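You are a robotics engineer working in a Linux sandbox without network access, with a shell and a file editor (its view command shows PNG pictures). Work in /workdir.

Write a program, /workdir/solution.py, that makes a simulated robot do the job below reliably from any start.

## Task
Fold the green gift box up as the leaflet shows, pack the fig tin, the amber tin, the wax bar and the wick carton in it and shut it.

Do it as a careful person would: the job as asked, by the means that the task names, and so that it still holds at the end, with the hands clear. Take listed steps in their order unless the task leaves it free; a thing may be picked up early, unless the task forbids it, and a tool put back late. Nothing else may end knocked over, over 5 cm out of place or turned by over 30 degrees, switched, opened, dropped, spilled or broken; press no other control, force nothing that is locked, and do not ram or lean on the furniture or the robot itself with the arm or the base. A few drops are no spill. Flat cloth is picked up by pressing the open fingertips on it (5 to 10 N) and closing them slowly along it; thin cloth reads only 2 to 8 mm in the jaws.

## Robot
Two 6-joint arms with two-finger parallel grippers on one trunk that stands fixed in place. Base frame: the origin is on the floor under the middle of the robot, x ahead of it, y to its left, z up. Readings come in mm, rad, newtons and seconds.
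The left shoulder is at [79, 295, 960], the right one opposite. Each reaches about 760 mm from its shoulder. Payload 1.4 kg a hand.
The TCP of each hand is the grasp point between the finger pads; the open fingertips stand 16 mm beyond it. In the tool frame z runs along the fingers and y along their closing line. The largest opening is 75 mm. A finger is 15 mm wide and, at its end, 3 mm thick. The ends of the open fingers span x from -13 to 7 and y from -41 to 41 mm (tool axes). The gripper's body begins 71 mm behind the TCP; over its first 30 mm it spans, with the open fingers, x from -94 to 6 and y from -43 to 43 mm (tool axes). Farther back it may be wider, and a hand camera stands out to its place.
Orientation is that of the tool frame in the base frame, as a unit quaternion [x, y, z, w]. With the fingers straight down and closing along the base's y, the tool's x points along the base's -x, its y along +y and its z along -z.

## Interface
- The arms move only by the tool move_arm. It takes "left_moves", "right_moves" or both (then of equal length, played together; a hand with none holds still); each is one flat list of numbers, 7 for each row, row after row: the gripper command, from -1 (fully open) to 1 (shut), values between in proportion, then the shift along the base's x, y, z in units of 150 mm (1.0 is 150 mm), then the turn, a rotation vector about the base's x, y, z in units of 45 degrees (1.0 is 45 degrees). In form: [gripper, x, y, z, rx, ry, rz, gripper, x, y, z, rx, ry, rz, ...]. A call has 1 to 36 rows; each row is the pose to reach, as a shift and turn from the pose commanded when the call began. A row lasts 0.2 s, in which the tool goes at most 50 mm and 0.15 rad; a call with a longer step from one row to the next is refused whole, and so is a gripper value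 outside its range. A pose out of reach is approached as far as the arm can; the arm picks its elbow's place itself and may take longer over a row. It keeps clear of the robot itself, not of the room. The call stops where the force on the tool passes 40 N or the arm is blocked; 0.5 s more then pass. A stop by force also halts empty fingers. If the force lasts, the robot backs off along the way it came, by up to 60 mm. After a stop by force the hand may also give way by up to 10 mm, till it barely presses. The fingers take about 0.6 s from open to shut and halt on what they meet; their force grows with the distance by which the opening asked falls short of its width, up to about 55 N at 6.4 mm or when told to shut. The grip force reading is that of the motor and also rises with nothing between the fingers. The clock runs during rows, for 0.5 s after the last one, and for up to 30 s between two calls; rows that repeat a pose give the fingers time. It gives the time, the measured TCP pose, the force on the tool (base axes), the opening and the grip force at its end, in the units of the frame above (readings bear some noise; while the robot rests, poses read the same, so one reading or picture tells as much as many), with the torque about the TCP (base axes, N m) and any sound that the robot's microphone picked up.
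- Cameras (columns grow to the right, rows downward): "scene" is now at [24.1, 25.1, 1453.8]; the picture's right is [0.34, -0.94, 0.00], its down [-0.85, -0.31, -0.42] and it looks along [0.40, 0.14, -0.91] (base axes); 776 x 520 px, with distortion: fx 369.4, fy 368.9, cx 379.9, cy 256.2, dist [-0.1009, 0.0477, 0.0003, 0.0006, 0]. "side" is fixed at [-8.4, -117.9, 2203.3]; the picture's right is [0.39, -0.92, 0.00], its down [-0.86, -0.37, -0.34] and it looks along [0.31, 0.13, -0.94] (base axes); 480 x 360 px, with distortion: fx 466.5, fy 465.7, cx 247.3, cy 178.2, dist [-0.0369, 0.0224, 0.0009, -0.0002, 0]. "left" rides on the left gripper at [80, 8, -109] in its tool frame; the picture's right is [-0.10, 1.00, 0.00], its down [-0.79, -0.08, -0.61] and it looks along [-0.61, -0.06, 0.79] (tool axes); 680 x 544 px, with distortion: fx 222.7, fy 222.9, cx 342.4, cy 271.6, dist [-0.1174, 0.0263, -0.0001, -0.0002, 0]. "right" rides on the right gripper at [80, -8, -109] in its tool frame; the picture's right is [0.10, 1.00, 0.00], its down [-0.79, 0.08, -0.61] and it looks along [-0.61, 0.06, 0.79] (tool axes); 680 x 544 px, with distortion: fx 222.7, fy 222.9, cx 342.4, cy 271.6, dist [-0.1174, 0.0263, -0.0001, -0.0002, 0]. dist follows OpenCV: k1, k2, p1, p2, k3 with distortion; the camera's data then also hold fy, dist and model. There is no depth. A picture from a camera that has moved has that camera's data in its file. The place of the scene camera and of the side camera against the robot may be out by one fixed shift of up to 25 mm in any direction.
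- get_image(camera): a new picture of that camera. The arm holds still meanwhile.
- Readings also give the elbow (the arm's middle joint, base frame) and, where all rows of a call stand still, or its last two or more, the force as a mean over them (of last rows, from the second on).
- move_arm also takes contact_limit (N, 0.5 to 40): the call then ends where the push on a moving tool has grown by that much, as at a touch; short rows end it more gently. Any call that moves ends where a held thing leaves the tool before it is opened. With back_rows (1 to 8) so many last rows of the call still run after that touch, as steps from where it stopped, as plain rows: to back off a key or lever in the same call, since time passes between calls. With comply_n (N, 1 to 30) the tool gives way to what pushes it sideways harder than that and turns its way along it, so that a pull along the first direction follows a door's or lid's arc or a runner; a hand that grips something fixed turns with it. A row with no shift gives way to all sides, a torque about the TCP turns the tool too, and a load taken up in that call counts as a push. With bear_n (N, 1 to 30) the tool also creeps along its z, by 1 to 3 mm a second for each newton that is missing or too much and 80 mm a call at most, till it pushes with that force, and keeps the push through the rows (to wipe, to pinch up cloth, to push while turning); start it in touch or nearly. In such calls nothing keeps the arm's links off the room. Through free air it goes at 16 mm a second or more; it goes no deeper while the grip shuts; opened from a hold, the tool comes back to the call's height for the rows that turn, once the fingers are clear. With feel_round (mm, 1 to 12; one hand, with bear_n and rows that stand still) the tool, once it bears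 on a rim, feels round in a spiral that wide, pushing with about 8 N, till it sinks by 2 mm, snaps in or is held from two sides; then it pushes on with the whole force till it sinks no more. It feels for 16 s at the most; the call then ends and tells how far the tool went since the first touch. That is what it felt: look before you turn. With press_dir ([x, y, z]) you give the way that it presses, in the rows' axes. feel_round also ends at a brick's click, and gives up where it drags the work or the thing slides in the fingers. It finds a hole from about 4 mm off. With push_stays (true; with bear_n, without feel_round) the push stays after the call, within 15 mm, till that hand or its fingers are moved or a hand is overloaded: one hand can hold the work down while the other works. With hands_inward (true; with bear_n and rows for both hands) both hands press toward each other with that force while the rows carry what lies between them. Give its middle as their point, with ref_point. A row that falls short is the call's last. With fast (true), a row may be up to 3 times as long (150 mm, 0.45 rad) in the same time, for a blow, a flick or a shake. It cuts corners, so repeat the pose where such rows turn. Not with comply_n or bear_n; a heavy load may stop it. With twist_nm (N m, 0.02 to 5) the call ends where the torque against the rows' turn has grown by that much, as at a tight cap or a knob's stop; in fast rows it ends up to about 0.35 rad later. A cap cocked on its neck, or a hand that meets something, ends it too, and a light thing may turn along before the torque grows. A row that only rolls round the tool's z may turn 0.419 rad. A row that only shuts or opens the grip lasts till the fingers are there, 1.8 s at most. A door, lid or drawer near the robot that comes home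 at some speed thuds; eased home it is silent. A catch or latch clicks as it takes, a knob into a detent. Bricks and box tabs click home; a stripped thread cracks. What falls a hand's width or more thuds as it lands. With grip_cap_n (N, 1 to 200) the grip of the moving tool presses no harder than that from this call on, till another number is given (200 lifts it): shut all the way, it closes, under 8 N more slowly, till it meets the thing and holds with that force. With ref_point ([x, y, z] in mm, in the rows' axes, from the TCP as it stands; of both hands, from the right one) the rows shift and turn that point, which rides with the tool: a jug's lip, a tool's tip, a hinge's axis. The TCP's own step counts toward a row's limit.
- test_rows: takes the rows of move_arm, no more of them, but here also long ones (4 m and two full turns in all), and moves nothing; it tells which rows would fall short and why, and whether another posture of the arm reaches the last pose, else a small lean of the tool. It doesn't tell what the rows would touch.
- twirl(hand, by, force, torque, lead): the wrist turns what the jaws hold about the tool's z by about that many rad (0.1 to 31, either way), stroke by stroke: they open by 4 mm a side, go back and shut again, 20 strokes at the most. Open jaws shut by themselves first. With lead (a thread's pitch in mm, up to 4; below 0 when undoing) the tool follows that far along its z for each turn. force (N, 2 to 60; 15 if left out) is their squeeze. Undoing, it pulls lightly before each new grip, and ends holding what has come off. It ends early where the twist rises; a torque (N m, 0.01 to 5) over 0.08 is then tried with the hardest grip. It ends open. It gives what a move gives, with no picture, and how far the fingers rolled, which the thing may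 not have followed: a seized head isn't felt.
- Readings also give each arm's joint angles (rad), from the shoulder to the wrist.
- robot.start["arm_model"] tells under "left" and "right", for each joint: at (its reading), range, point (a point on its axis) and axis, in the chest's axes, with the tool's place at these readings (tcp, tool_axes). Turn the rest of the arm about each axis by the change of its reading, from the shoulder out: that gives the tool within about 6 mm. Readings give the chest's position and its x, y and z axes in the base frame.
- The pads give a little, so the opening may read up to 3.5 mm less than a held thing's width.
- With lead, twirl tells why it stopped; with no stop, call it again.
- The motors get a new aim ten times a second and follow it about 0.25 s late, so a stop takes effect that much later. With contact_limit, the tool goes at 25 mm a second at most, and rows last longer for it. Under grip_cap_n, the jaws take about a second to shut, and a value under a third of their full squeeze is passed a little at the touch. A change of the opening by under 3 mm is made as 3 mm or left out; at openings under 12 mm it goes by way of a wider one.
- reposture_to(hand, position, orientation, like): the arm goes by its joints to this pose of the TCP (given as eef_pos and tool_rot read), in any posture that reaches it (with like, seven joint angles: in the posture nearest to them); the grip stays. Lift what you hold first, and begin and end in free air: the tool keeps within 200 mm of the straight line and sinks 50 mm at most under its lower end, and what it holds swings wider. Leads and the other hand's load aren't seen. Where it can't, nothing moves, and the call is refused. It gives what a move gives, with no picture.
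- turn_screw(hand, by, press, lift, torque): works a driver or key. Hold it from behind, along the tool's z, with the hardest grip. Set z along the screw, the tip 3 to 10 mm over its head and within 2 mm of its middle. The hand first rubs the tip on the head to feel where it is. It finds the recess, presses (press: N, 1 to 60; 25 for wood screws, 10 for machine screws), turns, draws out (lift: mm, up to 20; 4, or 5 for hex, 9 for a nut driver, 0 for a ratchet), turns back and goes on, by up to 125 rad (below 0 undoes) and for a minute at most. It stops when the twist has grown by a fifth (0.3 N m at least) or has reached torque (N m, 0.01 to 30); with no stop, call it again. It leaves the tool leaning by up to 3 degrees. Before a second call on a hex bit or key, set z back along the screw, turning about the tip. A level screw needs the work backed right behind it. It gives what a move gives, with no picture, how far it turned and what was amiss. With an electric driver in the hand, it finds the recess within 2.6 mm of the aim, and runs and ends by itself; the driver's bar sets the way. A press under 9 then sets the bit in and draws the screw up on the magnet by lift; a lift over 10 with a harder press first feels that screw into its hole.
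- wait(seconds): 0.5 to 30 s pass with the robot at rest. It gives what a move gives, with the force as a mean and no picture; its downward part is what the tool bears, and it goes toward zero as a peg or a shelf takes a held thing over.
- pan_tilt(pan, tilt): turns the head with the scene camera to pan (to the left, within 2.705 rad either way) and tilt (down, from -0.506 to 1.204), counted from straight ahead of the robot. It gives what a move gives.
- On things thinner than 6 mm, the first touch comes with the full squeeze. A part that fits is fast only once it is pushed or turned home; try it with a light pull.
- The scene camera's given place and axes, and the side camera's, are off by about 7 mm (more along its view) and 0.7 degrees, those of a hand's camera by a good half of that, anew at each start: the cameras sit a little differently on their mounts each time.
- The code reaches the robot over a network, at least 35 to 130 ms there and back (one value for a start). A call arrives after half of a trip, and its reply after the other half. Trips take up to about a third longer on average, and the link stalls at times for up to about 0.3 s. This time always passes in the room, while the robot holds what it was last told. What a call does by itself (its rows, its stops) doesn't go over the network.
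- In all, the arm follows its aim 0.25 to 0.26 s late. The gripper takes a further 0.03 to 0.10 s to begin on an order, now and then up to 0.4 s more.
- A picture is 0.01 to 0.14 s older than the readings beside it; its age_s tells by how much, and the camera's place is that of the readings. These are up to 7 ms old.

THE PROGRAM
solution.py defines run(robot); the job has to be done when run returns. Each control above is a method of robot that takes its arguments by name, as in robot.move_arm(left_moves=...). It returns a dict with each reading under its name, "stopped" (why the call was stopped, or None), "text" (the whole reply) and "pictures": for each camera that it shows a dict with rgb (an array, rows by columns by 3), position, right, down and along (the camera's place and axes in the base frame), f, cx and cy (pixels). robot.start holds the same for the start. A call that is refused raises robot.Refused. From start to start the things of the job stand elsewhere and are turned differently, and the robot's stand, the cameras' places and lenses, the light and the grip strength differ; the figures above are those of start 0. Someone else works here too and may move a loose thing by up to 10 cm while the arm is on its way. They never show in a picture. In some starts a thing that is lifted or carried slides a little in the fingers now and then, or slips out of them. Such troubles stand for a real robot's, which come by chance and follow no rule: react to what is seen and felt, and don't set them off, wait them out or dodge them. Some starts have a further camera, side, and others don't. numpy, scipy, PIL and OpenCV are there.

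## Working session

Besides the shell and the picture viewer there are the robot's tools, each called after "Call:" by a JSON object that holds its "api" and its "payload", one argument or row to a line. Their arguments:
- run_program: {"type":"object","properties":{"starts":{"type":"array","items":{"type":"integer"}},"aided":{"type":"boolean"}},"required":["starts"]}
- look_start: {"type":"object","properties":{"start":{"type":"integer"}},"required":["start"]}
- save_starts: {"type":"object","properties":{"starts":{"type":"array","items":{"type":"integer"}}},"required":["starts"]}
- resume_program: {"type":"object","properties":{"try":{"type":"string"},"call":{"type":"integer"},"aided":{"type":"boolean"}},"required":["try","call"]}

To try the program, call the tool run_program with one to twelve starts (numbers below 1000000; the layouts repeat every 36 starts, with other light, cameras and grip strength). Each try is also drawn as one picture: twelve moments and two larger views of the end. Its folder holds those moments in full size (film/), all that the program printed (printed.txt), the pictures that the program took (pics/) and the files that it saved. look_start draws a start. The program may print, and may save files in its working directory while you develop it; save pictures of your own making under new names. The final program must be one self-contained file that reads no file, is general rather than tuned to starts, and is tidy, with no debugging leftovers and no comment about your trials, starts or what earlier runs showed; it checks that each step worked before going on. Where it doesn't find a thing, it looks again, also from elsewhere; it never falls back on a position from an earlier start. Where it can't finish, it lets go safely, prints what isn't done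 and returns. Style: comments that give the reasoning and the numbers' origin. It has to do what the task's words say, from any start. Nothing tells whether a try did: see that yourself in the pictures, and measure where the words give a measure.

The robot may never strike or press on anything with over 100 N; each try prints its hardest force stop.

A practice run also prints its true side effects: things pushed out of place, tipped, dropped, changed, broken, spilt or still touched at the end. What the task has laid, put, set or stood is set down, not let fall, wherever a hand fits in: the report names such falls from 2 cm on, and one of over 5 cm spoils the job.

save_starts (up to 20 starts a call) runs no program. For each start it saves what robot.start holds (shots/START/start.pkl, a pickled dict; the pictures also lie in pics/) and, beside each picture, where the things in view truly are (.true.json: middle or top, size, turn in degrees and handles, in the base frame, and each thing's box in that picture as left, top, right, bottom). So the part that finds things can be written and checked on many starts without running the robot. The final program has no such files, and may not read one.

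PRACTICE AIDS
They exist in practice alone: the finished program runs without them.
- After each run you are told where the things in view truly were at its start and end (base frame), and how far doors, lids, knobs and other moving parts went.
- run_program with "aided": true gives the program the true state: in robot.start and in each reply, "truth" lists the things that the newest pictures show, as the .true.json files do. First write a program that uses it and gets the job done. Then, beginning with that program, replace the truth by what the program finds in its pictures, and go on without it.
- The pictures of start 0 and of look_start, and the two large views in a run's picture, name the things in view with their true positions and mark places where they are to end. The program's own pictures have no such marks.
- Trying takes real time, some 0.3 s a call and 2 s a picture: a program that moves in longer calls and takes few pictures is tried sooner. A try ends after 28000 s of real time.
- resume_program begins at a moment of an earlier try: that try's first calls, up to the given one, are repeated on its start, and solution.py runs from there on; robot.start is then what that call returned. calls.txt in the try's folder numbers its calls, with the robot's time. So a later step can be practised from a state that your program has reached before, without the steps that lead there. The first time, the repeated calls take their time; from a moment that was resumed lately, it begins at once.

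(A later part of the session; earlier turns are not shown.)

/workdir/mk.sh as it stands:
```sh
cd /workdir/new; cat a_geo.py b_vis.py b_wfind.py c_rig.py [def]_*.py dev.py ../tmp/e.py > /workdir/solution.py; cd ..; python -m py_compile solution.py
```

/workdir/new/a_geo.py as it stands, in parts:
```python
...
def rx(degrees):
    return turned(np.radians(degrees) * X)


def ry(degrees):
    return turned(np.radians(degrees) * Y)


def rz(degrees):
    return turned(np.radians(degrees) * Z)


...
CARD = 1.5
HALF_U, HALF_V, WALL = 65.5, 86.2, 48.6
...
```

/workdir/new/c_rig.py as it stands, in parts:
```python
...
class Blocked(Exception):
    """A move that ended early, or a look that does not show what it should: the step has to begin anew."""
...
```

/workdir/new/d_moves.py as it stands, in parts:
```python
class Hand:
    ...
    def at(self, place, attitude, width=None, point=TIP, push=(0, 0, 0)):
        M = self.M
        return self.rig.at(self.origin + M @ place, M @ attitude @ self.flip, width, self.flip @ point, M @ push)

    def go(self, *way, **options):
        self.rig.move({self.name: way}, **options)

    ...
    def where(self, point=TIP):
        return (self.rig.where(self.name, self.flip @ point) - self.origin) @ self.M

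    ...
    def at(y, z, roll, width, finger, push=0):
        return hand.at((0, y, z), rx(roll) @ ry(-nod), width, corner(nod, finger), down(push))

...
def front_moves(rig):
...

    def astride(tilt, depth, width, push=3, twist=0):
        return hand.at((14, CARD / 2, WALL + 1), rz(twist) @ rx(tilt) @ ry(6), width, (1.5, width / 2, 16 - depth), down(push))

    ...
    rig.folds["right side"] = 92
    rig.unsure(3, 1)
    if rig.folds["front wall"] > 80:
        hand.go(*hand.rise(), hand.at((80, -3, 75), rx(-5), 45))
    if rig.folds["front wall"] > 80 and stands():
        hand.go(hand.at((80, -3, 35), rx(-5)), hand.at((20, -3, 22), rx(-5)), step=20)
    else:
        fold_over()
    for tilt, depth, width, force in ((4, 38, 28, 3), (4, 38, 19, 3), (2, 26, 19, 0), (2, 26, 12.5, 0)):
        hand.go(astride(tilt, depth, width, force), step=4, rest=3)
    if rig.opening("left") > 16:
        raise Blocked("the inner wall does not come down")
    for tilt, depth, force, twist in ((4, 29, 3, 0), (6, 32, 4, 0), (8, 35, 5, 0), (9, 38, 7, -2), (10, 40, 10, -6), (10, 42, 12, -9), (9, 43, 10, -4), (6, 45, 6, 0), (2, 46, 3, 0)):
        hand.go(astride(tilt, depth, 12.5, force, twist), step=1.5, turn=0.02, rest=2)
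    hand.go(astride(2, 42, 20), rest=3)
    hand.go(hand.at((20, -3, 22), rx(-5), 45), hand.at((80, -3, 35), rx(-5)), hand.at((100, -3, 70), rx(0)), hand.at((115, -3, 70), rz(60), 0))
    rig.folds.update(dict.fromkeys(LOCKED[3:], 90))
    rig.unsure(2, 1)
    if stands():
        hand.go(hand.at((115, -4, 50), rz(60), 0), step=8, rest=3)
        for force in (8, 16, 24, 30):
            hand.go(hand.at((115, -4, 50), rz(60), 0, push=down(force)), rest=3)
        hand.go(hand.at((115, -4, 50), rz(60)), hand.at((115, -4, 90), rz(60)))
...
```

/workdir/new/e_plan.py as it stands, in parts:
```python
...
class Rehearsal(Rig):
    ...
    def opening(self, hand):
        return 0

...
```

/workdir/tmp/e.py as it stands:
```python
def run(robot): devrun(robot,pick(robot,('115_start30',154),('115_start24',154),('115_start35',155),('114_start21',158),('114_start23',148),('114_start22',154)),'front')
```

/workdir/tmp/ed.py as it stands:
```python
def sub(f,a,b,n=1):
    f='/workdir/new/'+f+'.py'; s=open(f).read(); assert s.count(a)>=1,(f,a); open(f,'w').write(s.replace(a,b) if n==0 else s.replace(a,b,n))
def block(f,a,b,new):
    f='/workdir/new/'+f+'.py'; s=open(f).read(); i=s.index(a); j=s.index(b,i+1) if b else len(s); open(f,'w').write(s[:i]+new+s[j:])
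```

Call:
{"api": "resume_program", "payload": {
  "try": "115_start30",
  "call": 154,
  "aided": true
}}

```text
start 30: the program ran to its end; ended at 422 s after 67 calls; force stops 0; side effects: none; picture: runs/116_start30/film.png
truly, at the start (base frame, mm): green gift box middle [367.0, 93.0, 741.0], turned -104.0 degrees; fig tin middle [348.0, -173.0, 749.0], turned -103.0 degrees; green gift box inside top [368.0, 92.0, 742.0], turned -104.0 degrees; amber tin middle [411.0, -255.0, 749.0], turned -124.0 degrees; wax bar middle [328.0, 340.0, 749.0], turned -132.0 degrees; wick carton middle [509.0, 308.0, 749.0], turned 108.0 degrees; green gift box left side middle [394.0, 200.0, 741.0], turned to -0.0 degrees (shut 90.0, open 0.0); green gift box right front ear middle [251.0, 8.0, 741.0], turned to -0.0 degrees (shut 90.0, open 0.0); green gift box left front ear middle [305.0, 222.0, 741.0], turned to -0.0 degrees (shut 90.0, open 0.0); green gift box right side middle [340.0, -15.0, 741.0], turned to -0.0 degrees (shut 90.0, open 0.0); green gift box left back ear middle [480.0, 178.0, 741.0], turned to 0.0 degrees (shut 90.0, open 0.0); green gift box front wall middle [279.0, 115.0, 741.0], turned to -0.0 degrees (shut 90.0, open 0.0); green gift box right back ear middle [426.0, -36.0, 741.0], turned to 0.0 degrees (shut 90.0, open 0.0); green gift box wall top middle [253.0, 121.0, 741.0], turned to -0.0 degrees (shut 90.0, open 0.0); green gift box inner wall middle [227.0, 128.0, 741.0], turned to -0.0 degrees (shut 90.0, open 0.0); green gift box back wall middle [454.0, 71.0, 741.0], turned to -0.0 degrees (shut 90.0, open 0.0)
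truly, at the end (base frame, mm): green gift box middle [399.0, 31.0, 741.0], turned 178.0 degrees; fig tin middle [265.0, -247.0, 749.0], turned -177.0 degrees; green gift box inside top [399.0, 30.0, 743.0], turned 178.0 degrees; amber tin middle [325.0, -306.0, 749.0], turned 161.0 degrees; wax bar middle [328.0, 340.0, 749.0], turned -132.0 degrees; wick carton middle [494.0, 349.0, 749.0], turned 164.0 degrees; green gift box lid flap middle [389.0, -225.0, 741.0], turned to 0.0 degrees (shut 90.0, open 0.0); green gift box wall top middle [401.0, 94.0, 790.0], turned to 89.9 degrees (shut 90.0, open 0.0); green gift box lid middle [392.0, -144.0, 741.0], turned to -0.0 degrees (shut 90.0, open 0.0); green gift box front wall middle [401.0, 97.0, 766.0], turned to 89.4 degrees (shut 90.0, open 0.0); green gift box inner wall middle [401.0, 91.0, 766.0], turned to 89.3 degrees (shut 90.0, open 0.0); green gift box right lid wing middle [292.0, -143.0, 742.0], turned to 0.8 degrees (shut 90.0, open 0.0); green gift box left front ear middle [459.0, 92.0, 766.0], turned to 89.6 degrees (shut 90.0, open 0.0); green gift box left lid wing middle [493.0, -151.0, 742.0], turned to 1.2 degrees (shut 90.0, open 0.0); green gift box right side middle [313.0, 35.0, 766.0], turned to 91.6 degrees (shut 90.0, open 0.0); green gift box back wall middle [395.0, -59.0, 741.0], turned to 0.0 degrees (shut 90.0, open 0.0)
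truly, parts that move: green gift box left side turns from 90 (shut) to 0 (open) degrees: -0 at the start, -0 to 152.7 on the way, 89.2 at the end; green gift box right front ear turns from 90 (shut) to 0 (open) degrees: -0 at the start, -60.4 to 172 on the way, 89.6 at the end; green gift box left front ear turns from 90 (shut) to 0 (open) degrees: -0 at the start, -44.8 to 170.3 on the way, 89.6 at the end; green gift box right side turns from 90 (shut) to 0 (open) degrees: -0 at the start, -0 to 157.2 on the way, 91.6 at the end; green gift box left back ear turns from 90 (shut) to 0 (open) degrees: 0 at the start, -44.8 to 170.8 on the way, 91.2 at the end; green gift box front wall turns from 90 (shut) to 0 (open) degrees: -0 at the start, -0 to 90.6 on the way, 89.4 at the end; green gift box right back ear turns from 90 (shut) to 0 (open) degrees: 0 at the start, -60.3 to 172 on the way, 91.4 at the end; green gift box wall top turns from 90 (shut) to 0 (open) degrees: -0 at the start, -0 to 99.2 on the way, 89.9 at the end
```

```bash
cd /workdir; ls runs | tail -3; cat runs/116_start30/log.txt | sed -n '/l \[-52 -60/,$p' | cut -c1-150
```

```text
115_start34
115_start35
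116_start30
 . 192  l [-52 -60 12] is [-53 -62 11] F [-3 -3 3] w28.6 g1  wt=97
 . 193  l [-55 -50 11] is [-57 -61 9] F [-4 -4 3] w27.8 g2  iw=61
    STOP 194 row 3 (left hand): the held thing left the tool; the comman
 . 195  l [-59 -50 11] is [-62 -56 8] F [1 1 -0] w18.0 g4  TIP [-50.4 3.4] [90.5 77.1 91.7] BOX[398 31 741 -90 0]
 . 196  l [-58 -49 23] is [-62 -55 15] F [1 1 -4] w17.6 g2  TIP [-49.3 3.6] [90.5 77.6 89.9]
 . 197  l [-61 -49 24] is [-65 -54 15] F [2 3 -5] w11.2 g3  TIP [-56.6 3.3] [90.5 70.9 105.1]
 . 198  l [-62 -49 20] is [-65 -55 14] F [-3 -4 0] w11.6 g6  TIP [-56.6 3.3] [90.5 70.9 105.1]
 . 199  l [-63 -49 17] is [-65 -55 14] F [-4 -5 2] w11.4 g4  TIP [-58.1 3.2] [90.5 70.9 107.0]
 . 200  l [-65 -50 14] is [-66 -55 13] F [-3 -4 4] w11.8 g7  TIP [-58.7 3.2] [90.5 70.9 107.7]
 . 201  l [-66 -50 11] is [-67 -54 11] F [-4 -4 7] w11.6 g6  TIP [-60.0 2.9] [90.5 74.5 105.8]
 . 202  l [-67 -50 9] is [-66 -54 10] F [-5 -3 12] w11.0 g45  TIP [-60.1 2.8] [90.6 74.9 105.5]
 . 203  l [-68 -50 7] is [-66 -53 10] F [-3 3 15] w11.0 g45  TIP [-60.0 2.9] [90.6 74.7 105.6] BOX[399 29 741 -92 0]
 . 204  l [-67 -50 6] is [-66 -52 11] F [-3 1 10] w10.0 g38  TIP [-60.1 2.9] [90.5 74.3 106.0]
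 . 205  l [-65 -51 4] is [-66 -50 4] F [2 4 4] w12.6 g0  TIP [-58.9 2.8] [90.5 74.8 104.1]
 . 206  l [-62 -51 4] is [-66 -49 4] F [0 1 2] w12.6 g0  TIP [-58.9 2.8] [90.4 75.5 103.5]
 . 207  l [-58 -50 8] is [-60 -49 8] F [-2 -2 -0] w19.6 g0  TIP [-58.8 2.7] [90.4 75.9 103.0]
 . 208  l [-62 55 70] is [-65 58 67] F [2 2 -0] w0.0 g46  TIP [-58.8 2.7] [90.3 76.8 102.1]
   look 209 l  141/141 [1 -11 -2] box [390 39] -90 off [-9 9 -0] 1.7 wt=81(77) iw=99(102) fw=89(90) 
 . 210  l [-61 55 50] is [-64 59 51] F [-2 -5 1] w0.0 g46  TIP [-58.9 2.6] [90.2 77.8 101.2]
    SOUND 211 heard: click, click
 . 211  l [-61 55 50] is [-64 58 48] F [0 2 10] w0.0 g46 ['heard: click, click'] TIP [-58.9 2.0] [90.2 83.4 95.7]
 . 212  l [-61 55 50] is [-64 58 46] F [1 3 17] w0.0 g46  TIP [-58.9 1.9] [90.2 84.5 94.6]
 . 213  l [-61 55 50] is [-64 55 43] F [1 3 23] w0.0 g46  TIP [-58.8 1.4] [90.3 89.1 90.0]
 . 214  l [-61 55 50] is [-64 54 41] F [-0 0 27] w0.0 g46  TIP [-58.8 1.3] [90.3 89.8 89.3]
 . 215  l [-61 55 90] is [-63 57 89] F [-0 -1 -3] w0.0 g46  TIP [-58.8 1.3] [90.3 89.9 89.2]
 . 216  l [-185 -33 115] is [-186 -31 114] F [1 3 -0] w0.0 g46  TIP [-58.8 1.3] [90.3 89.9 89.2]
 . 217  r [22 -86 26] is [22 -86 24] F [-1 3 -1] w1.6 g60  TIP [-58.9 1.4] [89.4 89.9 89.3] BOX[399 31 743 -92 1]
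 . 218  r [22 -86 84] is [25 -89 80] F [1 -0 -2] w39.6 g0  TIP [-58.9 1.4] [89.4 89.9 89.3] BOX[399 31 741 -92 0]
 . 219  r [264 -30 115] is [264 -33 113] F [-1 -2 -2] w39.6 g0  TIP [-58.9 1.4] [89.4 89.9 89.3]
   look 220 s  378/401  box [390 38] -91 off [-9 7 -0] 1.0 wt=91(90) iw=90(89) fw=88(89) 
  => fold and lock the front wall True | ls=89 rfe=90 lfe=90 rs=92 lbe=91 fw=89 rbe=91 wt=90 iw=89
SAVED front at call 220
END OK
FINAL ls=89 rfe=90 lfe=90 rs=92 lbe=91 fw=89 rbe=91 wt=90 iw=89 bw=0 rw=1 lw=1 l=-0 f=0 [283 -124 8] [339 -62 8] [-306 -82 8] [-321 84 8] calls 221 23
```

```bash
cd /workdir; python - <<'E'
import sys; sys.path.insert(0,'tmp')
from ed import *
sub('d_moves','((4, 38, 28, 3), (4, 38, 19, 3), (2, 26, 19, 0), (2, 26, 12.5, 0))','((4, 38, 28, 3), (4, 38, 19, 3), (2, 25, 19, -4), (2, 25, 12.5, -1))')
sub('d_moves','((4, 29, 3, 0), (6, 32, 4, 0), (8, 35, 5, 0), (9, 38, 7, -2), (10, 40, 10, -6), (10, 42, 12, -9), (9, 43, 10, -4), (6, 45, 6, 0), (2, 46, 3, 0))','((5, 27, 4, 0), (7, 30, 5, 0), (9, 33, 6, 0), (10, 36, 7, 0), (11, 39, 8, 0), (11, 41, 10, -4), (9, 43, 10, -4), (6, 45, 6, 0), (2, 46, 3, 0))')
E
sh mk.sh
```

```text
(no output)
```

Call:
{"api": "resume_program", "payload": {
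  "try": "115_start30",
  "call": 154,
  "aided": true
}}

```text
start 30: the program ran to its end; ended at 508 s after 116 calls; force stops 0; side effects: none; picture: runs/117_start30/film.png
truly, at the start (base frame, mm): green gift box middle [367.0, 93.0, 741.0], turned -104.0 degrees; fig tin middle [348.0, -173.0, 749.0], turned -103.0 degrees; green gift box inside top [368.0, 92.0, 742.0], turned -104.0 degrees; amber tin middle [411.0, -255.0, 749.0], turned -124.0 degrees; wax bar middle [328.0, 340.0, 749.0], turned -132.0 degrees; wick carton middle [509.0, 308.0, 749.0], turned 108.0 degrees; green gift box left side middle [394.0, 200.0, 741.0], turned to -0.0 degrees (shut 90.0, open 0.0); green gift box right front ear middle [251.0, 8.0, 741.0], turned to -0.0 degrees (shut 90.0, open 0.0); green gift box left front ear middle [305.0, 222.0, 741.0], turned to -0.0 degrees (shut 90.0, open 0.0); green gift box right side middle [340.0, -15.0, 741.0], turned to -0.0 degrees (shut 90.0, open 0.0); green gift box left back ear middle [480.0, 178.0, 741.0], turned to 0.0 degrees (shut 90.0, open 0.0); green gift box front wall middle [279.0, 115.0, 741.0], turned to -0.0 degrees (shut 90.0, open 0.0); green gift box right back ear middle [426.0, -36.0, 741.0], turned to 0.0 degrees (shut 90.0, open 0.0); green gift box wall top middle [253.0, 121.0, 741.0], turned to -0.0 degrees (shut 90.0, open 0.0); green gift box inner wall middle [227.0, 128.0, 741.0], turned to -0.0 degrees (shut 90.0, open 0.0); green gift box back wall middle [454.0, 71.0, 741.0], turned to -0.0 degrees (shut 90.0, open 0.0)
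truly, at the end (base frame, mm): green gift box middle [405.0, 43.0, 741.0], turned 179.0 degrees; fig tin middle [265.0, -247.0, 749.0], turned -177.0 degrees; green gift box inside top [405.0, 41.0, 743.0], turned 179.0 degrees; amber tin middle [325.0, -306.0, 749.0], turned 161.0 degrees; wax bar middle [328.0, 340.0, 749.0], turned -132.0 degrees; wick carton middle [494.0, 349.0, 749.0], turned 164.0 degrees; green gift box lid flap middle [399.0, -214.0, 741.0], turned to 0.0 degrees (shut 90.0, open 0.0); green gift box wall top middle [407.0, 106.0, 790.0], turned to 90.7 degrees (shut 90.0, open 0.0); green gift box front wall middle [407.0, 109.0, 766.0], turned to 89.4 degrees (shut 90.0, open 0.0); green gift box right front ear middle [351.0, 107.0, 765.0], turned to 89.6 degrees (shut 90.0, open 0.0); green gift box inner wall middle [407.0, 103.0, 766.0], turned to 88.4 degrees (shut 90.0, open 0.0); green gift box lid middle [401.0, -133.0, 741.0], turned to -0.0 degrees (shut 90.0, open 0.0); green gift box right lid wing middle [301.0, -133.0, 742.0], turned to 0.8 degrees (shut 90.0, open 0.0); green gift box right side middle [320.0, 45.0, 766.0], turned to 91.6 degrees (shut 90.0, open 0.0); green gift box left lid wing middle [502.0, -138.0, 742.0], turned to 1.1 degrees (shut 90.0, open 0.0); green gift box back wall middle [403.0, -47.0, 741.0], turned to 0.0 degrees (shut 90.0, open 0.0)
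truly, parts that move: green gift box left side turns from 90 (shut) to 0 (open) degrees: -0 at the start, -0 to 89.3 on the way, 89.3 at the end; green gift box right front ear turns from 90 (shut) to 0 (open) degrees: -0 at the start, -0 to 92.1 on the way, 89.6 at the end; green gift box left front ear turns from 90 (shut) to 0 (open) degrees: -0 at the start, -0 to 93 on the way, 89.6 at the end; green gift box right side turns from 90 (shut) to 0 (open) degrees: -0 at the start, -0 to 91.8 on the way, 91.6 at the end; green gift box left back ear turns from 90 (shut) to 0 (open) degrees: 0 at the start, 0 to 91.3 on the way, 91.1 at the end; green gift box front wall turns from 90 (shut) to 0 (open) degrees: -0 at the start, -0 to 90.6 on the way, 89.4 at the end; green gift box right back ear turns from 90 (shut) to 0 (open) degrees: 0 at the start, 0 to 91.4 on the way, 91.3 at the end; green gift box wall top turns from 90 (shut) to 0 (open) degrees: -0 at the start, -0 to 101.2 on the way, 90.7 at the end
```

Call:
{"api": "resume_program", "payload": {
  "try": "114_start21",
  "call": 158,
  "aided": true
}}

```text
start 21: the program ran to its end; ended at 450 s after 68 calls; force stops 0; side effects: none; picture: runs/118_start21/film.png
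truly, at the start (base frame, mm): green gift box middle [395.0, 60.0, 741.0], turned -103.0 degrees; fig tin middle [237.0, -218.0, 749.0], turned 19.0 degrees; green gift box inside top [397.0, 60.0, 743.0], turned -103.0 degrees; amber tin middle [343.0, -295.0, 749.0], turned 112.0 degrees; wax bar middle [300.0, 270.0, 749.0], turned 77.0 degrees; wick carton middle [402.0, 315.0, 749.0], turned -119.0 degrees; green gift box wall top middle [281.0, 87.0, 741.0], turned to 0.0 degrees (shut 90.0, open 0.0); green gift box front wall middle [308.0, 81.0, 741.0], turned to -0.0 degrees (shut 90.0, open 0.0); green gift box inner wall middle [255.0, 93.0, 741.0], turned to 0.0 degrees (shut 90.0, open 0.0); green gift box left front ear middle [331.0, 189.0, 741.0], turned to -0.0 degrees (shut 90.0, open 0.0); green gift box right side middle [370.0, -47.0, 741.0], turned to -0.0 degrees (shut 90.0, open 0.0); green gift box right front ear middle [281.0, -26.0, 741.0], turned to 0.0 degrees (shut 90.0, open 0.0); green gift box left side middle [420.0, 168.0, 741.0], turned to -0.0 degrees (shut 90.0, open 0.0); green gift box right back ear middle [457.0, -67.0, 741.0], turned to 0.0 degrees (shut 90.0, open 0.0); green gift box back wall middle [483.0, 40.0, 741.0], turned to 0.0 degrees (shut 90.0, open 0.0); green gift box left back ear middle [507.0, 148.0, 741.0], turned to 0.0 degrees (shut 90.0, open 0.0)
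truly, at the end (base frame, mm): green gift box middle [378.0, 40.0, 741.0], turned -178.0 degrees; fig tin middle [237.0, -218.0, 749.0], turned 19.0 degrees; green gift box inside top [378.0, 39.0, 743.0], turned -178.0 degrees; amber tin middle [343.0, -295.0, 749.0], turned 112.0 degrees; wax bar middle [243.0, 320.0, 749.0], turned 75.0 degrees; wick carton middle [423.0, 324.0, 749.0], turned 105.0 degrees; green gift box lid flap middle [385.0, -216.0, 741.0], turned to -0.0 degrees (shut 90.0, open 0.0); green gift box wall top middle [376.0, 103.0, 790.0], turned to 93.2 degrees (shut 90.0, open 0.0); green gift box lid middle [383.0, -135.0, 741.0], turned to -0.0 degrees (shut 90.0, open 0.0); green gift box front wall middle [376.0, 106.0, 766.0], turned to 89.4 degrees (shut 90.0, open 0.0); green gift box right lid wing middle [282.0, -141.0, 741.0], turned to 0.4 degrees (shut 90.0, open 0.0); green gift box right front ear middle [320.0, 101.0, 765.0], turned to 89.6 degrees (shut 90.0, open 0.0); green gift box inner wall middle [376.0, 100.0, 766.0], turned to 86.0 degrees (shut 90.0, open 0.0); green gift box left front ear middle [433.0, 105.0, 765.0], turned to 89.6 degrees (shut 90.0, open 0.0); green gift box left lid wing middle [483.0, -135.0, 742.0], turned to 1.3 degrees (shut 90.0, open 0.0); green gift box back wall middle [380.0, -50.0, 741.0], turned to 0.0 degrees (shut 90.0, open 0.0)
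truly, parts that move: green gift box wall top turns from 90 (shut) to 0 (open) degrees: 0 at the start, 0 to 101 on the way, 93.2 at the end; green gift box front wall turns from 90 (shut) to 0 (open) degrees: -0 at the start, -0 to 90.6 on the way, 89.4 at the end; green gift box inner wall turns from 90 (shut) to 0 (open) degrees: 0 at the start, 0 to 97.6 on the way, 86 at the end; green gift box left front ear turns from 90 (shut) to 0 (open) degrees: -0 at the start, -75.6 to 172 on the way, 89.6 at the end; green gift box right side turns from 90 (shut) to 0 (open) degrees: -0 at the start, -0 to 160.7 on the way, 91.6 at the end; green gift box right front ear turns from 90 (shut) to 0 (open) degrees: 0 at the start, -74.5 to 171.9 on the way, 89.6 at the end; green gift box left side turns from 90 (shut) to 0 (open) degrees: -0 at the start, -0 to 161.1 on the way, 89.8 at the end; green gift box right back ear turns from 90 (shut) to 0 (open) degrees: 0 at the start, -74.5 to 169.6 on the way, 91.2 at the end
```

```bash
cd /workdir; for r in 117 118; do cat runs/${r}_*/log.txt | sed -n '/l \[-55 -50/,/look/p' | cut -c1-130; grep -E "SOUND|=>" runs/${r}_*/log.txt | cut -c1-100; done
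```

```text
 . 205  l [-55 -50 11] is [-59 -61 8] F [-3 -4 3] w28.4 g1  iw=60
    STOP 206 row 3 (left hand): the held thing left the tool; the comman
 . 207  l [-59 -50 11] is [-63 -58 9] F [3 3 -0] w18.0 g6  TIP [-50.5 3.4] [90.6 76.9 92.0]
 . 208  l [-58 -49 24] is [-64 -55 24] F [-1 -2 -5] w17.6 g2  TIP [-47.0 4.0] [90.0 80.3 84.4] BOX[402 32 741 -91 0]
 . 209  l [-61 -49 25] is [-66 -53 23] F [2 4 1] w11.6 g8  TIP [-54.4 3.4] [90.5 72.0 101.5]
 . 210  l [-62 -49 22] is [-66 -55 22] F [-5 -4 4] w12.4 g11  TIP [-54.4 3.4] [90.5 72.0 101.5]
 . 211  l [-64 -49 19] is [-68 -53 17] F [-5 -3 5] w12.4 g1  TIP [-58.6 3.2] [89.9 71.9 106.5]
 . 212  l [-65 -49 16] is [-68 -54 16] F [-4 -4 6] w13.2 g5  TIP [-58.6 3.2] [89.9 71.8 106.6]
 . 213  l [-66 -50 13] is [-69 -53 16] F [-4 -3 8] w13.2 g6  TIP [-58.6 3.2] [90.3 71.3 107.1]
 . 214  l [-68 -50 10] is [-68 -53 15] F [-4 -3 9] w13.6 g7  TIP [-58.6 3.2] [90.5 71.0 107.4]
 . 215  l [-68 -50 8] is [-68 -53 14] F [-1 1 13] w14.0 g11  TIP [-58.6 3.2] [90.5 70.9 107.5]
 . 216  l [-67 -50 6] is [-68 -53 13] F [2 1 10] w13.2 g6  TIP [-58.6 3.2] [90.5 70.9 107.5]
    STOP 217 row 7 (left hand): the held thing left the tool; the comman
 . 218  l [-65 -51 4] is [-68 -53 4] F [-2 -0 4] w12.4 g1  TIP [-58.5 3.3] [90.5 70.0 108.3]
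 . 219  l [-62 -51 4] is [-68 -52 4] F [2 3 3] w12.0 g0  TIP [-58.6 3.3] [89.8 71.0 107.4]
 . 220  l [-58 -50 8] is [-61 -52 6] F [-2 -2 -0] w20.2 g1  TIP [-58.5 3.3] [89.7 71.2 107.1]
 . 221  l [-62 55 70] is [-63 56 66] F [2 4 -1] w0.0 g46  TIP [-58.2 3.3] [89.7 71.4 106.6]
   look 222 l  143/143 [5 -15 -1] box [397 43] -89 off [-5 10 -1] 1.6 fw=88(90) wt=83(71) iw=99(107) OFF
 . 242  l [-55 -50 11] is [-56 -49 8] F [-4 -3 2] w28.4 g0  TIP [-56.7 3.4] [89.5 71.4 104.7]
 . 243  l [-59 -50 11] is [-59 -47 8] F [3 3 1] w18.6 g1  TIP [-56.7 3.4] [89.5 71.4 104.7]
 . 244  l [-58 -49 24] is [-58 -47 28] F [1 1 -2] w18.4 g0  TIP [-56.6 3.4] [89.5 71.5 104.5]
 . 245  l [-61 -49 25] is [-61 -44 25] F [2 1 1] w12.4 g0  TIP [-56.5 3.4] [89.5 71.5 104.4]
 . 246  l [-62 -49 22] is [-60 -49 20] F [-3 -3 4] w12.8 g2  TIP [-55.3 3.4] [89.4 73.4 101.1]
 . 247  l [-64 -49 19] is [-60 -48 18] F [-3 -3 4] w13.6 g6  TIP [-55.3 3.4] [89.4 73.3 101.2]
 . 248  l [-65 -49 16] is [-60 -49 18] F [-2 -2 6] w13.6 g6  TIP [-56.0 3.4] [89.5 72.4 103.0]
 . 249  l [-66 -50 13] is [-61 -50 16] F [-3 -3 7] w13.2 g5  TIP [-57.6 3.3] [89.7 72.0 105.2] BOX[403 38 742 -90 1]
 . 250  l [-68 -50 10] is [-61 -49 14] F [-2 -1 9] w13.6 g6  TIP [-58.1 3.2] [89.7 72.1 105.8]
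 . 251  l [-68 -50 8] is [-62 -49 9] F [0 1 11] w13.6 g7  TIP [-60.1 3.2] [89.8 72.2 108.0]
 . 252  l [-67 -50 6] is [-63 -50 4] F [2 3 7] w13.2 g4  TIP [-60.1 3.2] [89.8 72.2 108.0]
    STOP 253 row 5 (left hand): the held thing left the tool; the comman
 . 254  l [-65 -51 4] is [-63 -48 4] F [3 4 5] w12.4 g0  TIP [-59.6 3.2] [89.8 72.1 107.6]
 . 255  l [-62 -51 4] is [-62 -49 4] F [2 4 2] w12.4 g0  TIP [-59.6 3.2] [89.8 72.1 107.5]
 . 256  l [-58 -50 8] is [-60 -49 7] F [-2 -2 -0] w20.4 g0  TIP [-58.9 3.2] [89.7 72.0 106.8] BOX[405 40 742 -90 1]
 . 257  l [-62 55 70] is [-63 55 67] F [2 5 -1] w0.0 g46  TIP [-58.9 3.2] [89.6 72.4 106.4]
   look 258 l  141/144 [1 -4 -2] box [398 51] -90 off [-7 11 -3] 1.4 tilt 1 fw=89(90) wt=81(72) iw=99(106) OFF
  => fold and lock the front wall False | ls=88 rfe=90 lfe=90 rs=91 lbe=91 fw=90 rbe=91 wt=72 iw=105
    SOUND 261 heard: click, click
  => fold and lock the front wall True | ls=89 rfe=90 lfe=90 rs=92 lbe=91 fw=89 rbe=91 wt=91 iw=88
 . 197  l [-55 -50 11] is [-55 -59 11] F [-2 -4 3] w27.9 g1  iw=56
    STOP 198 row 3 (left hand): the held thing left the tool; the comman
 . 199  l [-59 -50 11] is [-62 -50 5] F [2 3 -1] w19.2 g0  TIP [-58.9 2.3] [89.5 81.7 97.4] BOX[380 39 741 -88 0]
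 . 200  l [-58 -49 24] is [-61 -48 27] F [0 -0 -3] w19.2 g0  TIP [-58.9 2.2] [89.5 82.1 97.0]
 . 201  l [-61 -49 25] is [-64 -48 23] F [1 0 0] w12.4 g0  TIP [-58.9 2.1] [90.5 82.6 96.5]
    SOUND 202 heard: click, click
 . 202  l [-62 -49 22] is [-64 -50 16] F [-3 -3 1] w12.4 g0 ['heard: click, click'] TIP [-58.9 2.1] [90.4 82.6 96.5]
 . 203  l [-64 -49 19] is [-66 -51 10] F [-3 -4 1] w12.4 g0  TIP [-58.9 2.1] [90.4 82.6 96.5]
 . 204  l [-65 -49 16] is [-67 -51 10] F [-4 -3 3] w12.7 g2  TIP [-59.9 1.9] [90.4 83.8 96.5]
 . 205  l [-66 -50 13] is [-68 -51 8] F [-4 -3 4] w13.0 g3  TIP [-60.0 1.9] [90.5 84.0 96.5]
 . 206  l [-68 -50 10] is [-69 -52 7] F [-3 -1 6] w13.3 g6  TIP [-60.0 1.9] [90.5 84.0 96.5]
 . 207  l [-68 -50 8] is [-69 -51 6] F [-1 2 11] w13.9 g9  TIP [-60.1 1.9] [90.5 84.1 96.5]
 . 208  l [-67 -50 6] is [-68 -50 5] F [2 3 7] w13.3 g6  TIP [-60.0 1.9] [90.5 84.1 96.4]
    STOP 209 row 5 (left hand): the held thing left the tool; the comman
 . 210  l [-65 -51 4] is [-68 -50 5] F [1 3 5] w12.1 g0  TIP [-59.9 2.0] [89.9 84.1 96.2]
 . 211  l [-62 -51 4] is [-66 -50 5] F [1 3 3] w12.1 g0  TIP [-59.8 2.0] [89.9 84.1 96.1]
 . 212  l [-58 -50 8] is [-59 -52 7] F [-2 -1 0] w20.1 g1  TIP [-58.9 2.0] [89.8 84.1 95.0]
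 . 213  l [-62 55 70] is [-61 55 67] F [2 2 -1] w0.0 g37  TIP [-58.9 2.0] [89.7 84.1 95.0]
   look 214 l  148/150 [3 -8 -2] box [392 36] -89 off [12 -4 -2] -0.3 wt=81(84) fw=89(90) iw=99(95) 
    SOUND 202 heard: click, click
  => fold and lock the front wall True | wt=93 fw=89 iw=86 lfe=90 rs=92 rfe=90 ls=90 rbe=91 lbe=92
```

```bash
cd /workdir; ls -la --time-style=full-iso runs/116_start30/log.txt runs/117_start30/log.txt runs/118_start21/log.txt; python - <<'E'
import sys; sys.path.insert(0,'tmp')
from ed import *
sub('d_moves','''    def astride(tilt, depth, width, push=3, twist=0):
        return hand.at((14, CARD / 2, WALL + 1), rz(twist) @ rx(tilt) @ ry(6), width''','''    def astride(tilt, depth, width, push=3, twist=0, nod=6):
        return hand.at((14, CARD / 2, WALL + 1), rz(twist) @ rx(tilt) @ ry(nod), width''')
block('d_moves','''    for tilt, depth, width, force in ((4, 38, 28, 3)''','''    hand.go(astride(2, 42, 20), rest=3)''','''    for tilt, depth, width in ((4, 38, 28), (4, 38, 19), (2, 36, 12.5)):
        hand.go(astride(tilt, depth, width), step=4, rest=3)
    if rig.opening("left") > 16 or hand.where()[2] > 20:
        raise Blocked("the inner wall does not come down")
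    for tilt, depth, force, twist, nod in ((6, 35, 0, 0, 6), (9, 35, 0, 0, 6), (9, 35, 0, -5, 6), (9, 38, 4, -3, 12), (9, 40, 6, -3, 16), (9, 42, 8, -3, 19), (9, 42, 8, -3, 22), (9, 42, 10, -3, 25),
                                            (9, 42, 12, -3, 28), (9, 42, 14, -3, 31), (6, 42, 3, 0, 6)):
        hand.go(astride(tilt, depth, 12.5, force, twist, nod), turn=0.02, rest=2)
''')
E
sh mk.sh
```

```text
-rw-r--r-- 1 agent agent  5969 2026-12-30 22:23:46.127963218 +0000 runs/116_start30/log.txt
-rw-r--r-- 1 agent agent 10494 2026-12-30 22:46:58.408014105 +0000 runs/117_start30/log.txt
-rw-r--r-- 1 agent agent  5936 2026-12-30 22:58:58.816040436 +0000 runs/118_start21/log.txt
```

Call:
{"api": "resume_program", "payload": {
  "try": "115_start30",
  "call": 154,
  "aided": true
}}

```text
start 30: the program ran to its end; ended at 428 s after 68 calls; force stops 0; side effects: none; picture: runs/119_start30/film.png
truly, at the start (base frame, mm): green gift box middle [367.0, 93.0, 741.0], turned -104.0 degrees; fig tin middle [348.0, -173.0, 749.0], turned -103.0 degrees; green gift box inside top [368.0, 92.0, 742.0], turned -104.0 degrees; amber tin middle [411.0, -255.0, 749.0], turned -124.0 degrees; wax bar middle [328.0, 340.0, 749.0], turned -132.0 degrees; wick carton middle [509.0, 308.0, 749.0], turned 108.0 degrees; green gift box left side middle [394.0, 200.0, 741.0], turned to -0.0 degrees (shut 90.0, open 0.0); green gift box right front ear middle [251.0, 8.0, 741.0], turned to -0.0 degrees (shut 90.0, open 0.0); green gift box left front ear middle [305.0, 222.0, 741.0], turned to -0.0 degrees (shut 90.0, open 0.0); green gift box right side middle [340.0, -15.0, 741.0], turned to -0.0 degrees (shut 90.0, open 0.0); green gift box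 left back ear middle [480.0, 178.0, 741.0], turned to 0.0 degrees (shut 90.0, open 0.0); green gift box front wall middle [279.0, 115.0, 741.0], turned to -0.0 degrees (shut 90.0, open 0.0); green gift box right back ear middle [426.0, -36.0, 741.0], turned to 0.0 degrees (shut 90.0, open 0.0); green gift box wall top middle [253.0, 121.0, 741.0], turned to -0.0 degrees (shut 90.0, open 0.0); green gift box inner wall middle [227.0, 128.0, 741.0], turned to -0.0 degrees (shut 90.0, open 0.0); green gift box back wall middle [454.0, 71.0, 741.0], turned to -0.0 degrees (shut 90.0, open 0.0)
truly, at the end (base frame, mm): green gift box middle [415.0, 32.0, 741.0], turned 177.0 degrees; fig tin middle [265.0, -247.0, 749.0], turned -177.0 degrees; green gift box inside top [415.0, 31.0, 743.0], turned 177.0 degrees; amber tin middle [325.0, -306.0, 749.0], turned 161.0 degrees; wax bar middle [328.0, 340.0, 749.0], turned -132.0 degrees; wick carton middle [494.0, 349.0, 749.0], turned 164.0 degrees; green gift box lid flap middle [403.0, -224.0, 741.0], turned to 0.0 degrees (shut 90.0, open 0.0); green gift box wall top middle [419.0, 95.0, 790.0], turned to 89.8 degrees (shut 90.0, open 0.0); green gift box right front ear middle [362.0, 98.0, 765.0], turned to 89.6 degrees (shut 90.0, open 0.0); green gift box lid middle [407.0, -143.0, 741.0], turned to 0.1 degrees (shut 90.0, open 0.0); green gift box front wall middle [419.0, 98.0, 766.0], turned to 89.4 degrees (shut 90.0, open 0.0); green gift box right lid wing middle [306.0, -141.0, 742.0], turned to 0.8 degrees (shut 90.0, open 0.0); green gift box inner wall middle [418.0, 92.0, 766.0], turned to 89.4 degrees (shut 90.0, open 0.0); green gift box left lid wing middle [507.0, -151.0, 742.0], turned to 1.1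 degrees (shut 90.0, open 0.0); green gift box right side middle [330.0, 36.0, 766.0], turned to 90.7 degrees (shut 90.0, open 0.0); green gift box back wall middle [411.0, -58.0, 741.0], turned to -0.1 degrees (shut 90.0, open 0.0)
truly, parts that move: green gift box left side turns from 90 (shut) to 0 (open) degrees: -0 at the start, -0 to 89.2 on the way, 89.2 at the end; green gift box right front ear turns from 90 (shut) to 0 (open) degrees: -0 at the start, -0 to 91.8 on the way, 89.6 at the end; green gift box left front ear turns from 90 (shut) to 0 (open) degrees: -0 at the start, -0 to 93.3 on the way, 89.6 at the end; green gift box right side turns from 90 (shut) to 0 (open) degrees: -0 at the start, -0 to 91.8 on the way, 90.7 at the end; green gift box left back ear turns from 90 (shut) to 0 (open) degrees: 0 at the start, 0 to 91.3 on the way, 91.2 at the end; green gift box front wall turns from 90 (shut) to 0 (open) degrees: -0 at the start, -0 to 90.6 on the way, 89.4 at the end; green gift box right back ear turns from 90 (shut) to 0 (open) degrees: 0 at the start, 0 to 91.4 on the way, 91.4 at the end; green gift box wall top turns from 90 (shut) to 0 (open) degrees: -0 at the start, -0 to 100.1 on the way, 89.8 at the end
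```

```bash
cd /workdir; for r in 119; do cat runs/${r}_*/log.txt | sed -n '/l \[-55 -50/,/look/p' | cut -c1-130; grep -E "SOUND|=>" runs/${r}_*/log.txt | cut -c1-100; done
```

```text
 . 193  l [-55 -50 11] is [-58 -61 8] F [-4 -4 3] w26.8 g3  iw=62 rfe=90
    STOP 194 row 3 (left hand): the held thing left the tool; the comman
 . 195  l [-59 -50 11] is [-62 -57 8] F [2 2 -0] w18.6 g1  TIP [-50.3 3.5] [90.1 78.1 90.6]
 . 196  l [-61 -50 14] is [-65 -56 9] F [2 1 -1] w10.6 g2  TIP [-57.6 3.2] [90.5 71.1 106.2]
 . 197  l [-64 -50 14] is [-66 -58 10] F [-5 -5 -2] w11.4 g5  TIP [-58.1 3.2] [90.5 70.9 107.0] BOX[400 31 741 -91 0]
 . 198  l [-66 -50 14] is [-67 -58 10] F [-4 -5 -1] w11.6 g6  TIP [-60.0 3.2] [90.5 71.7 108.5]
 . 199  l [-66 -50 14] is [-67 -55 10] F [-5 -2 0] w12.2 g10  TIP [-60.0 3.0] [90.5 72.8 107.4]
 . 200  l [-66 -54 12] is [-68 -55 10] F [-4 -5 3] w12.0 g9  TIP [-60.0 3.0] [90.5 73.0 107.2] BOX[402 30 741 -92 0]
 . 201  l [-67 -57 11] is [-67 -56 10] F [-4 -5 5] w12.0 g8  TIP [-60.1 3.0] [90.5 73.3 107.0]
 . 202  l [-67 -60 9] is [-68 -57 9] F [-3 -3 7] w12.0 g8  TIP [-60.0 3.0] [90.5 73.6 106.6]
 . 203  l [-67 -62 10] is [-68 -57 10] F [-6 -9 9] w12.2 g10  TIP [-60.1 2.2] [90.5 81.1 99.4]
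    SOUND 204 heard: click, click
 . 204  l [-67 -64 11] is [-70 -50 10] F [-8 -12 12] w12.0 g50 ['heard: click, click'] TIP [-60.0 2.0] [90.6 83.0 97.5] BOX[407 30
 . 205  l [-67 -66 12] is [-69 -44 10] F [-11 -17 14] w11.6 g48  TIP [-60.0 2.0] [90.6 83.0 97.5] BOX[413 28 742 -95 0]
 . 206  l [-67 -68 13] is [-69 -38 12] F [-9 -13 16] w11.6 g49  TIP [-60.1 2.0] [90.6 83.2 97.4] BOX[416 27 743 -96 1]
 . 207  l [-64 -50 7] is [-66 -43 5] F [2 5 1] w12.6 g0  TIP [-59.3 2.0] [89.8 83.9 95.7] BOX[414 30 741 -93 0]
 . 208  l [-58 -50 8] is [-67 -45 5] F [2 4 1] w19.6 g0  TIP [-58.9 2.1] [89.5 83.7 95.4]
 . 209  l [-62 55 70] is [-64 57 67] F [2 4 0] w0.0 g45  TIP [-58.9 2.1] [89.5 83.7 95.4]
   look 210 l  148/153 [1 -26 -1] box [408 41] -91 off [-5 10 -1] 1.9 wt=83(84) iw=99(95) fw=88(90) 
    SOUND 204 heard: click, click
  => fold and lock the front wall True | ls=89 rfe=90 lfe=90 rs=91 lbe=91 fw=89 rbe=91 wt=90 iw=89
```

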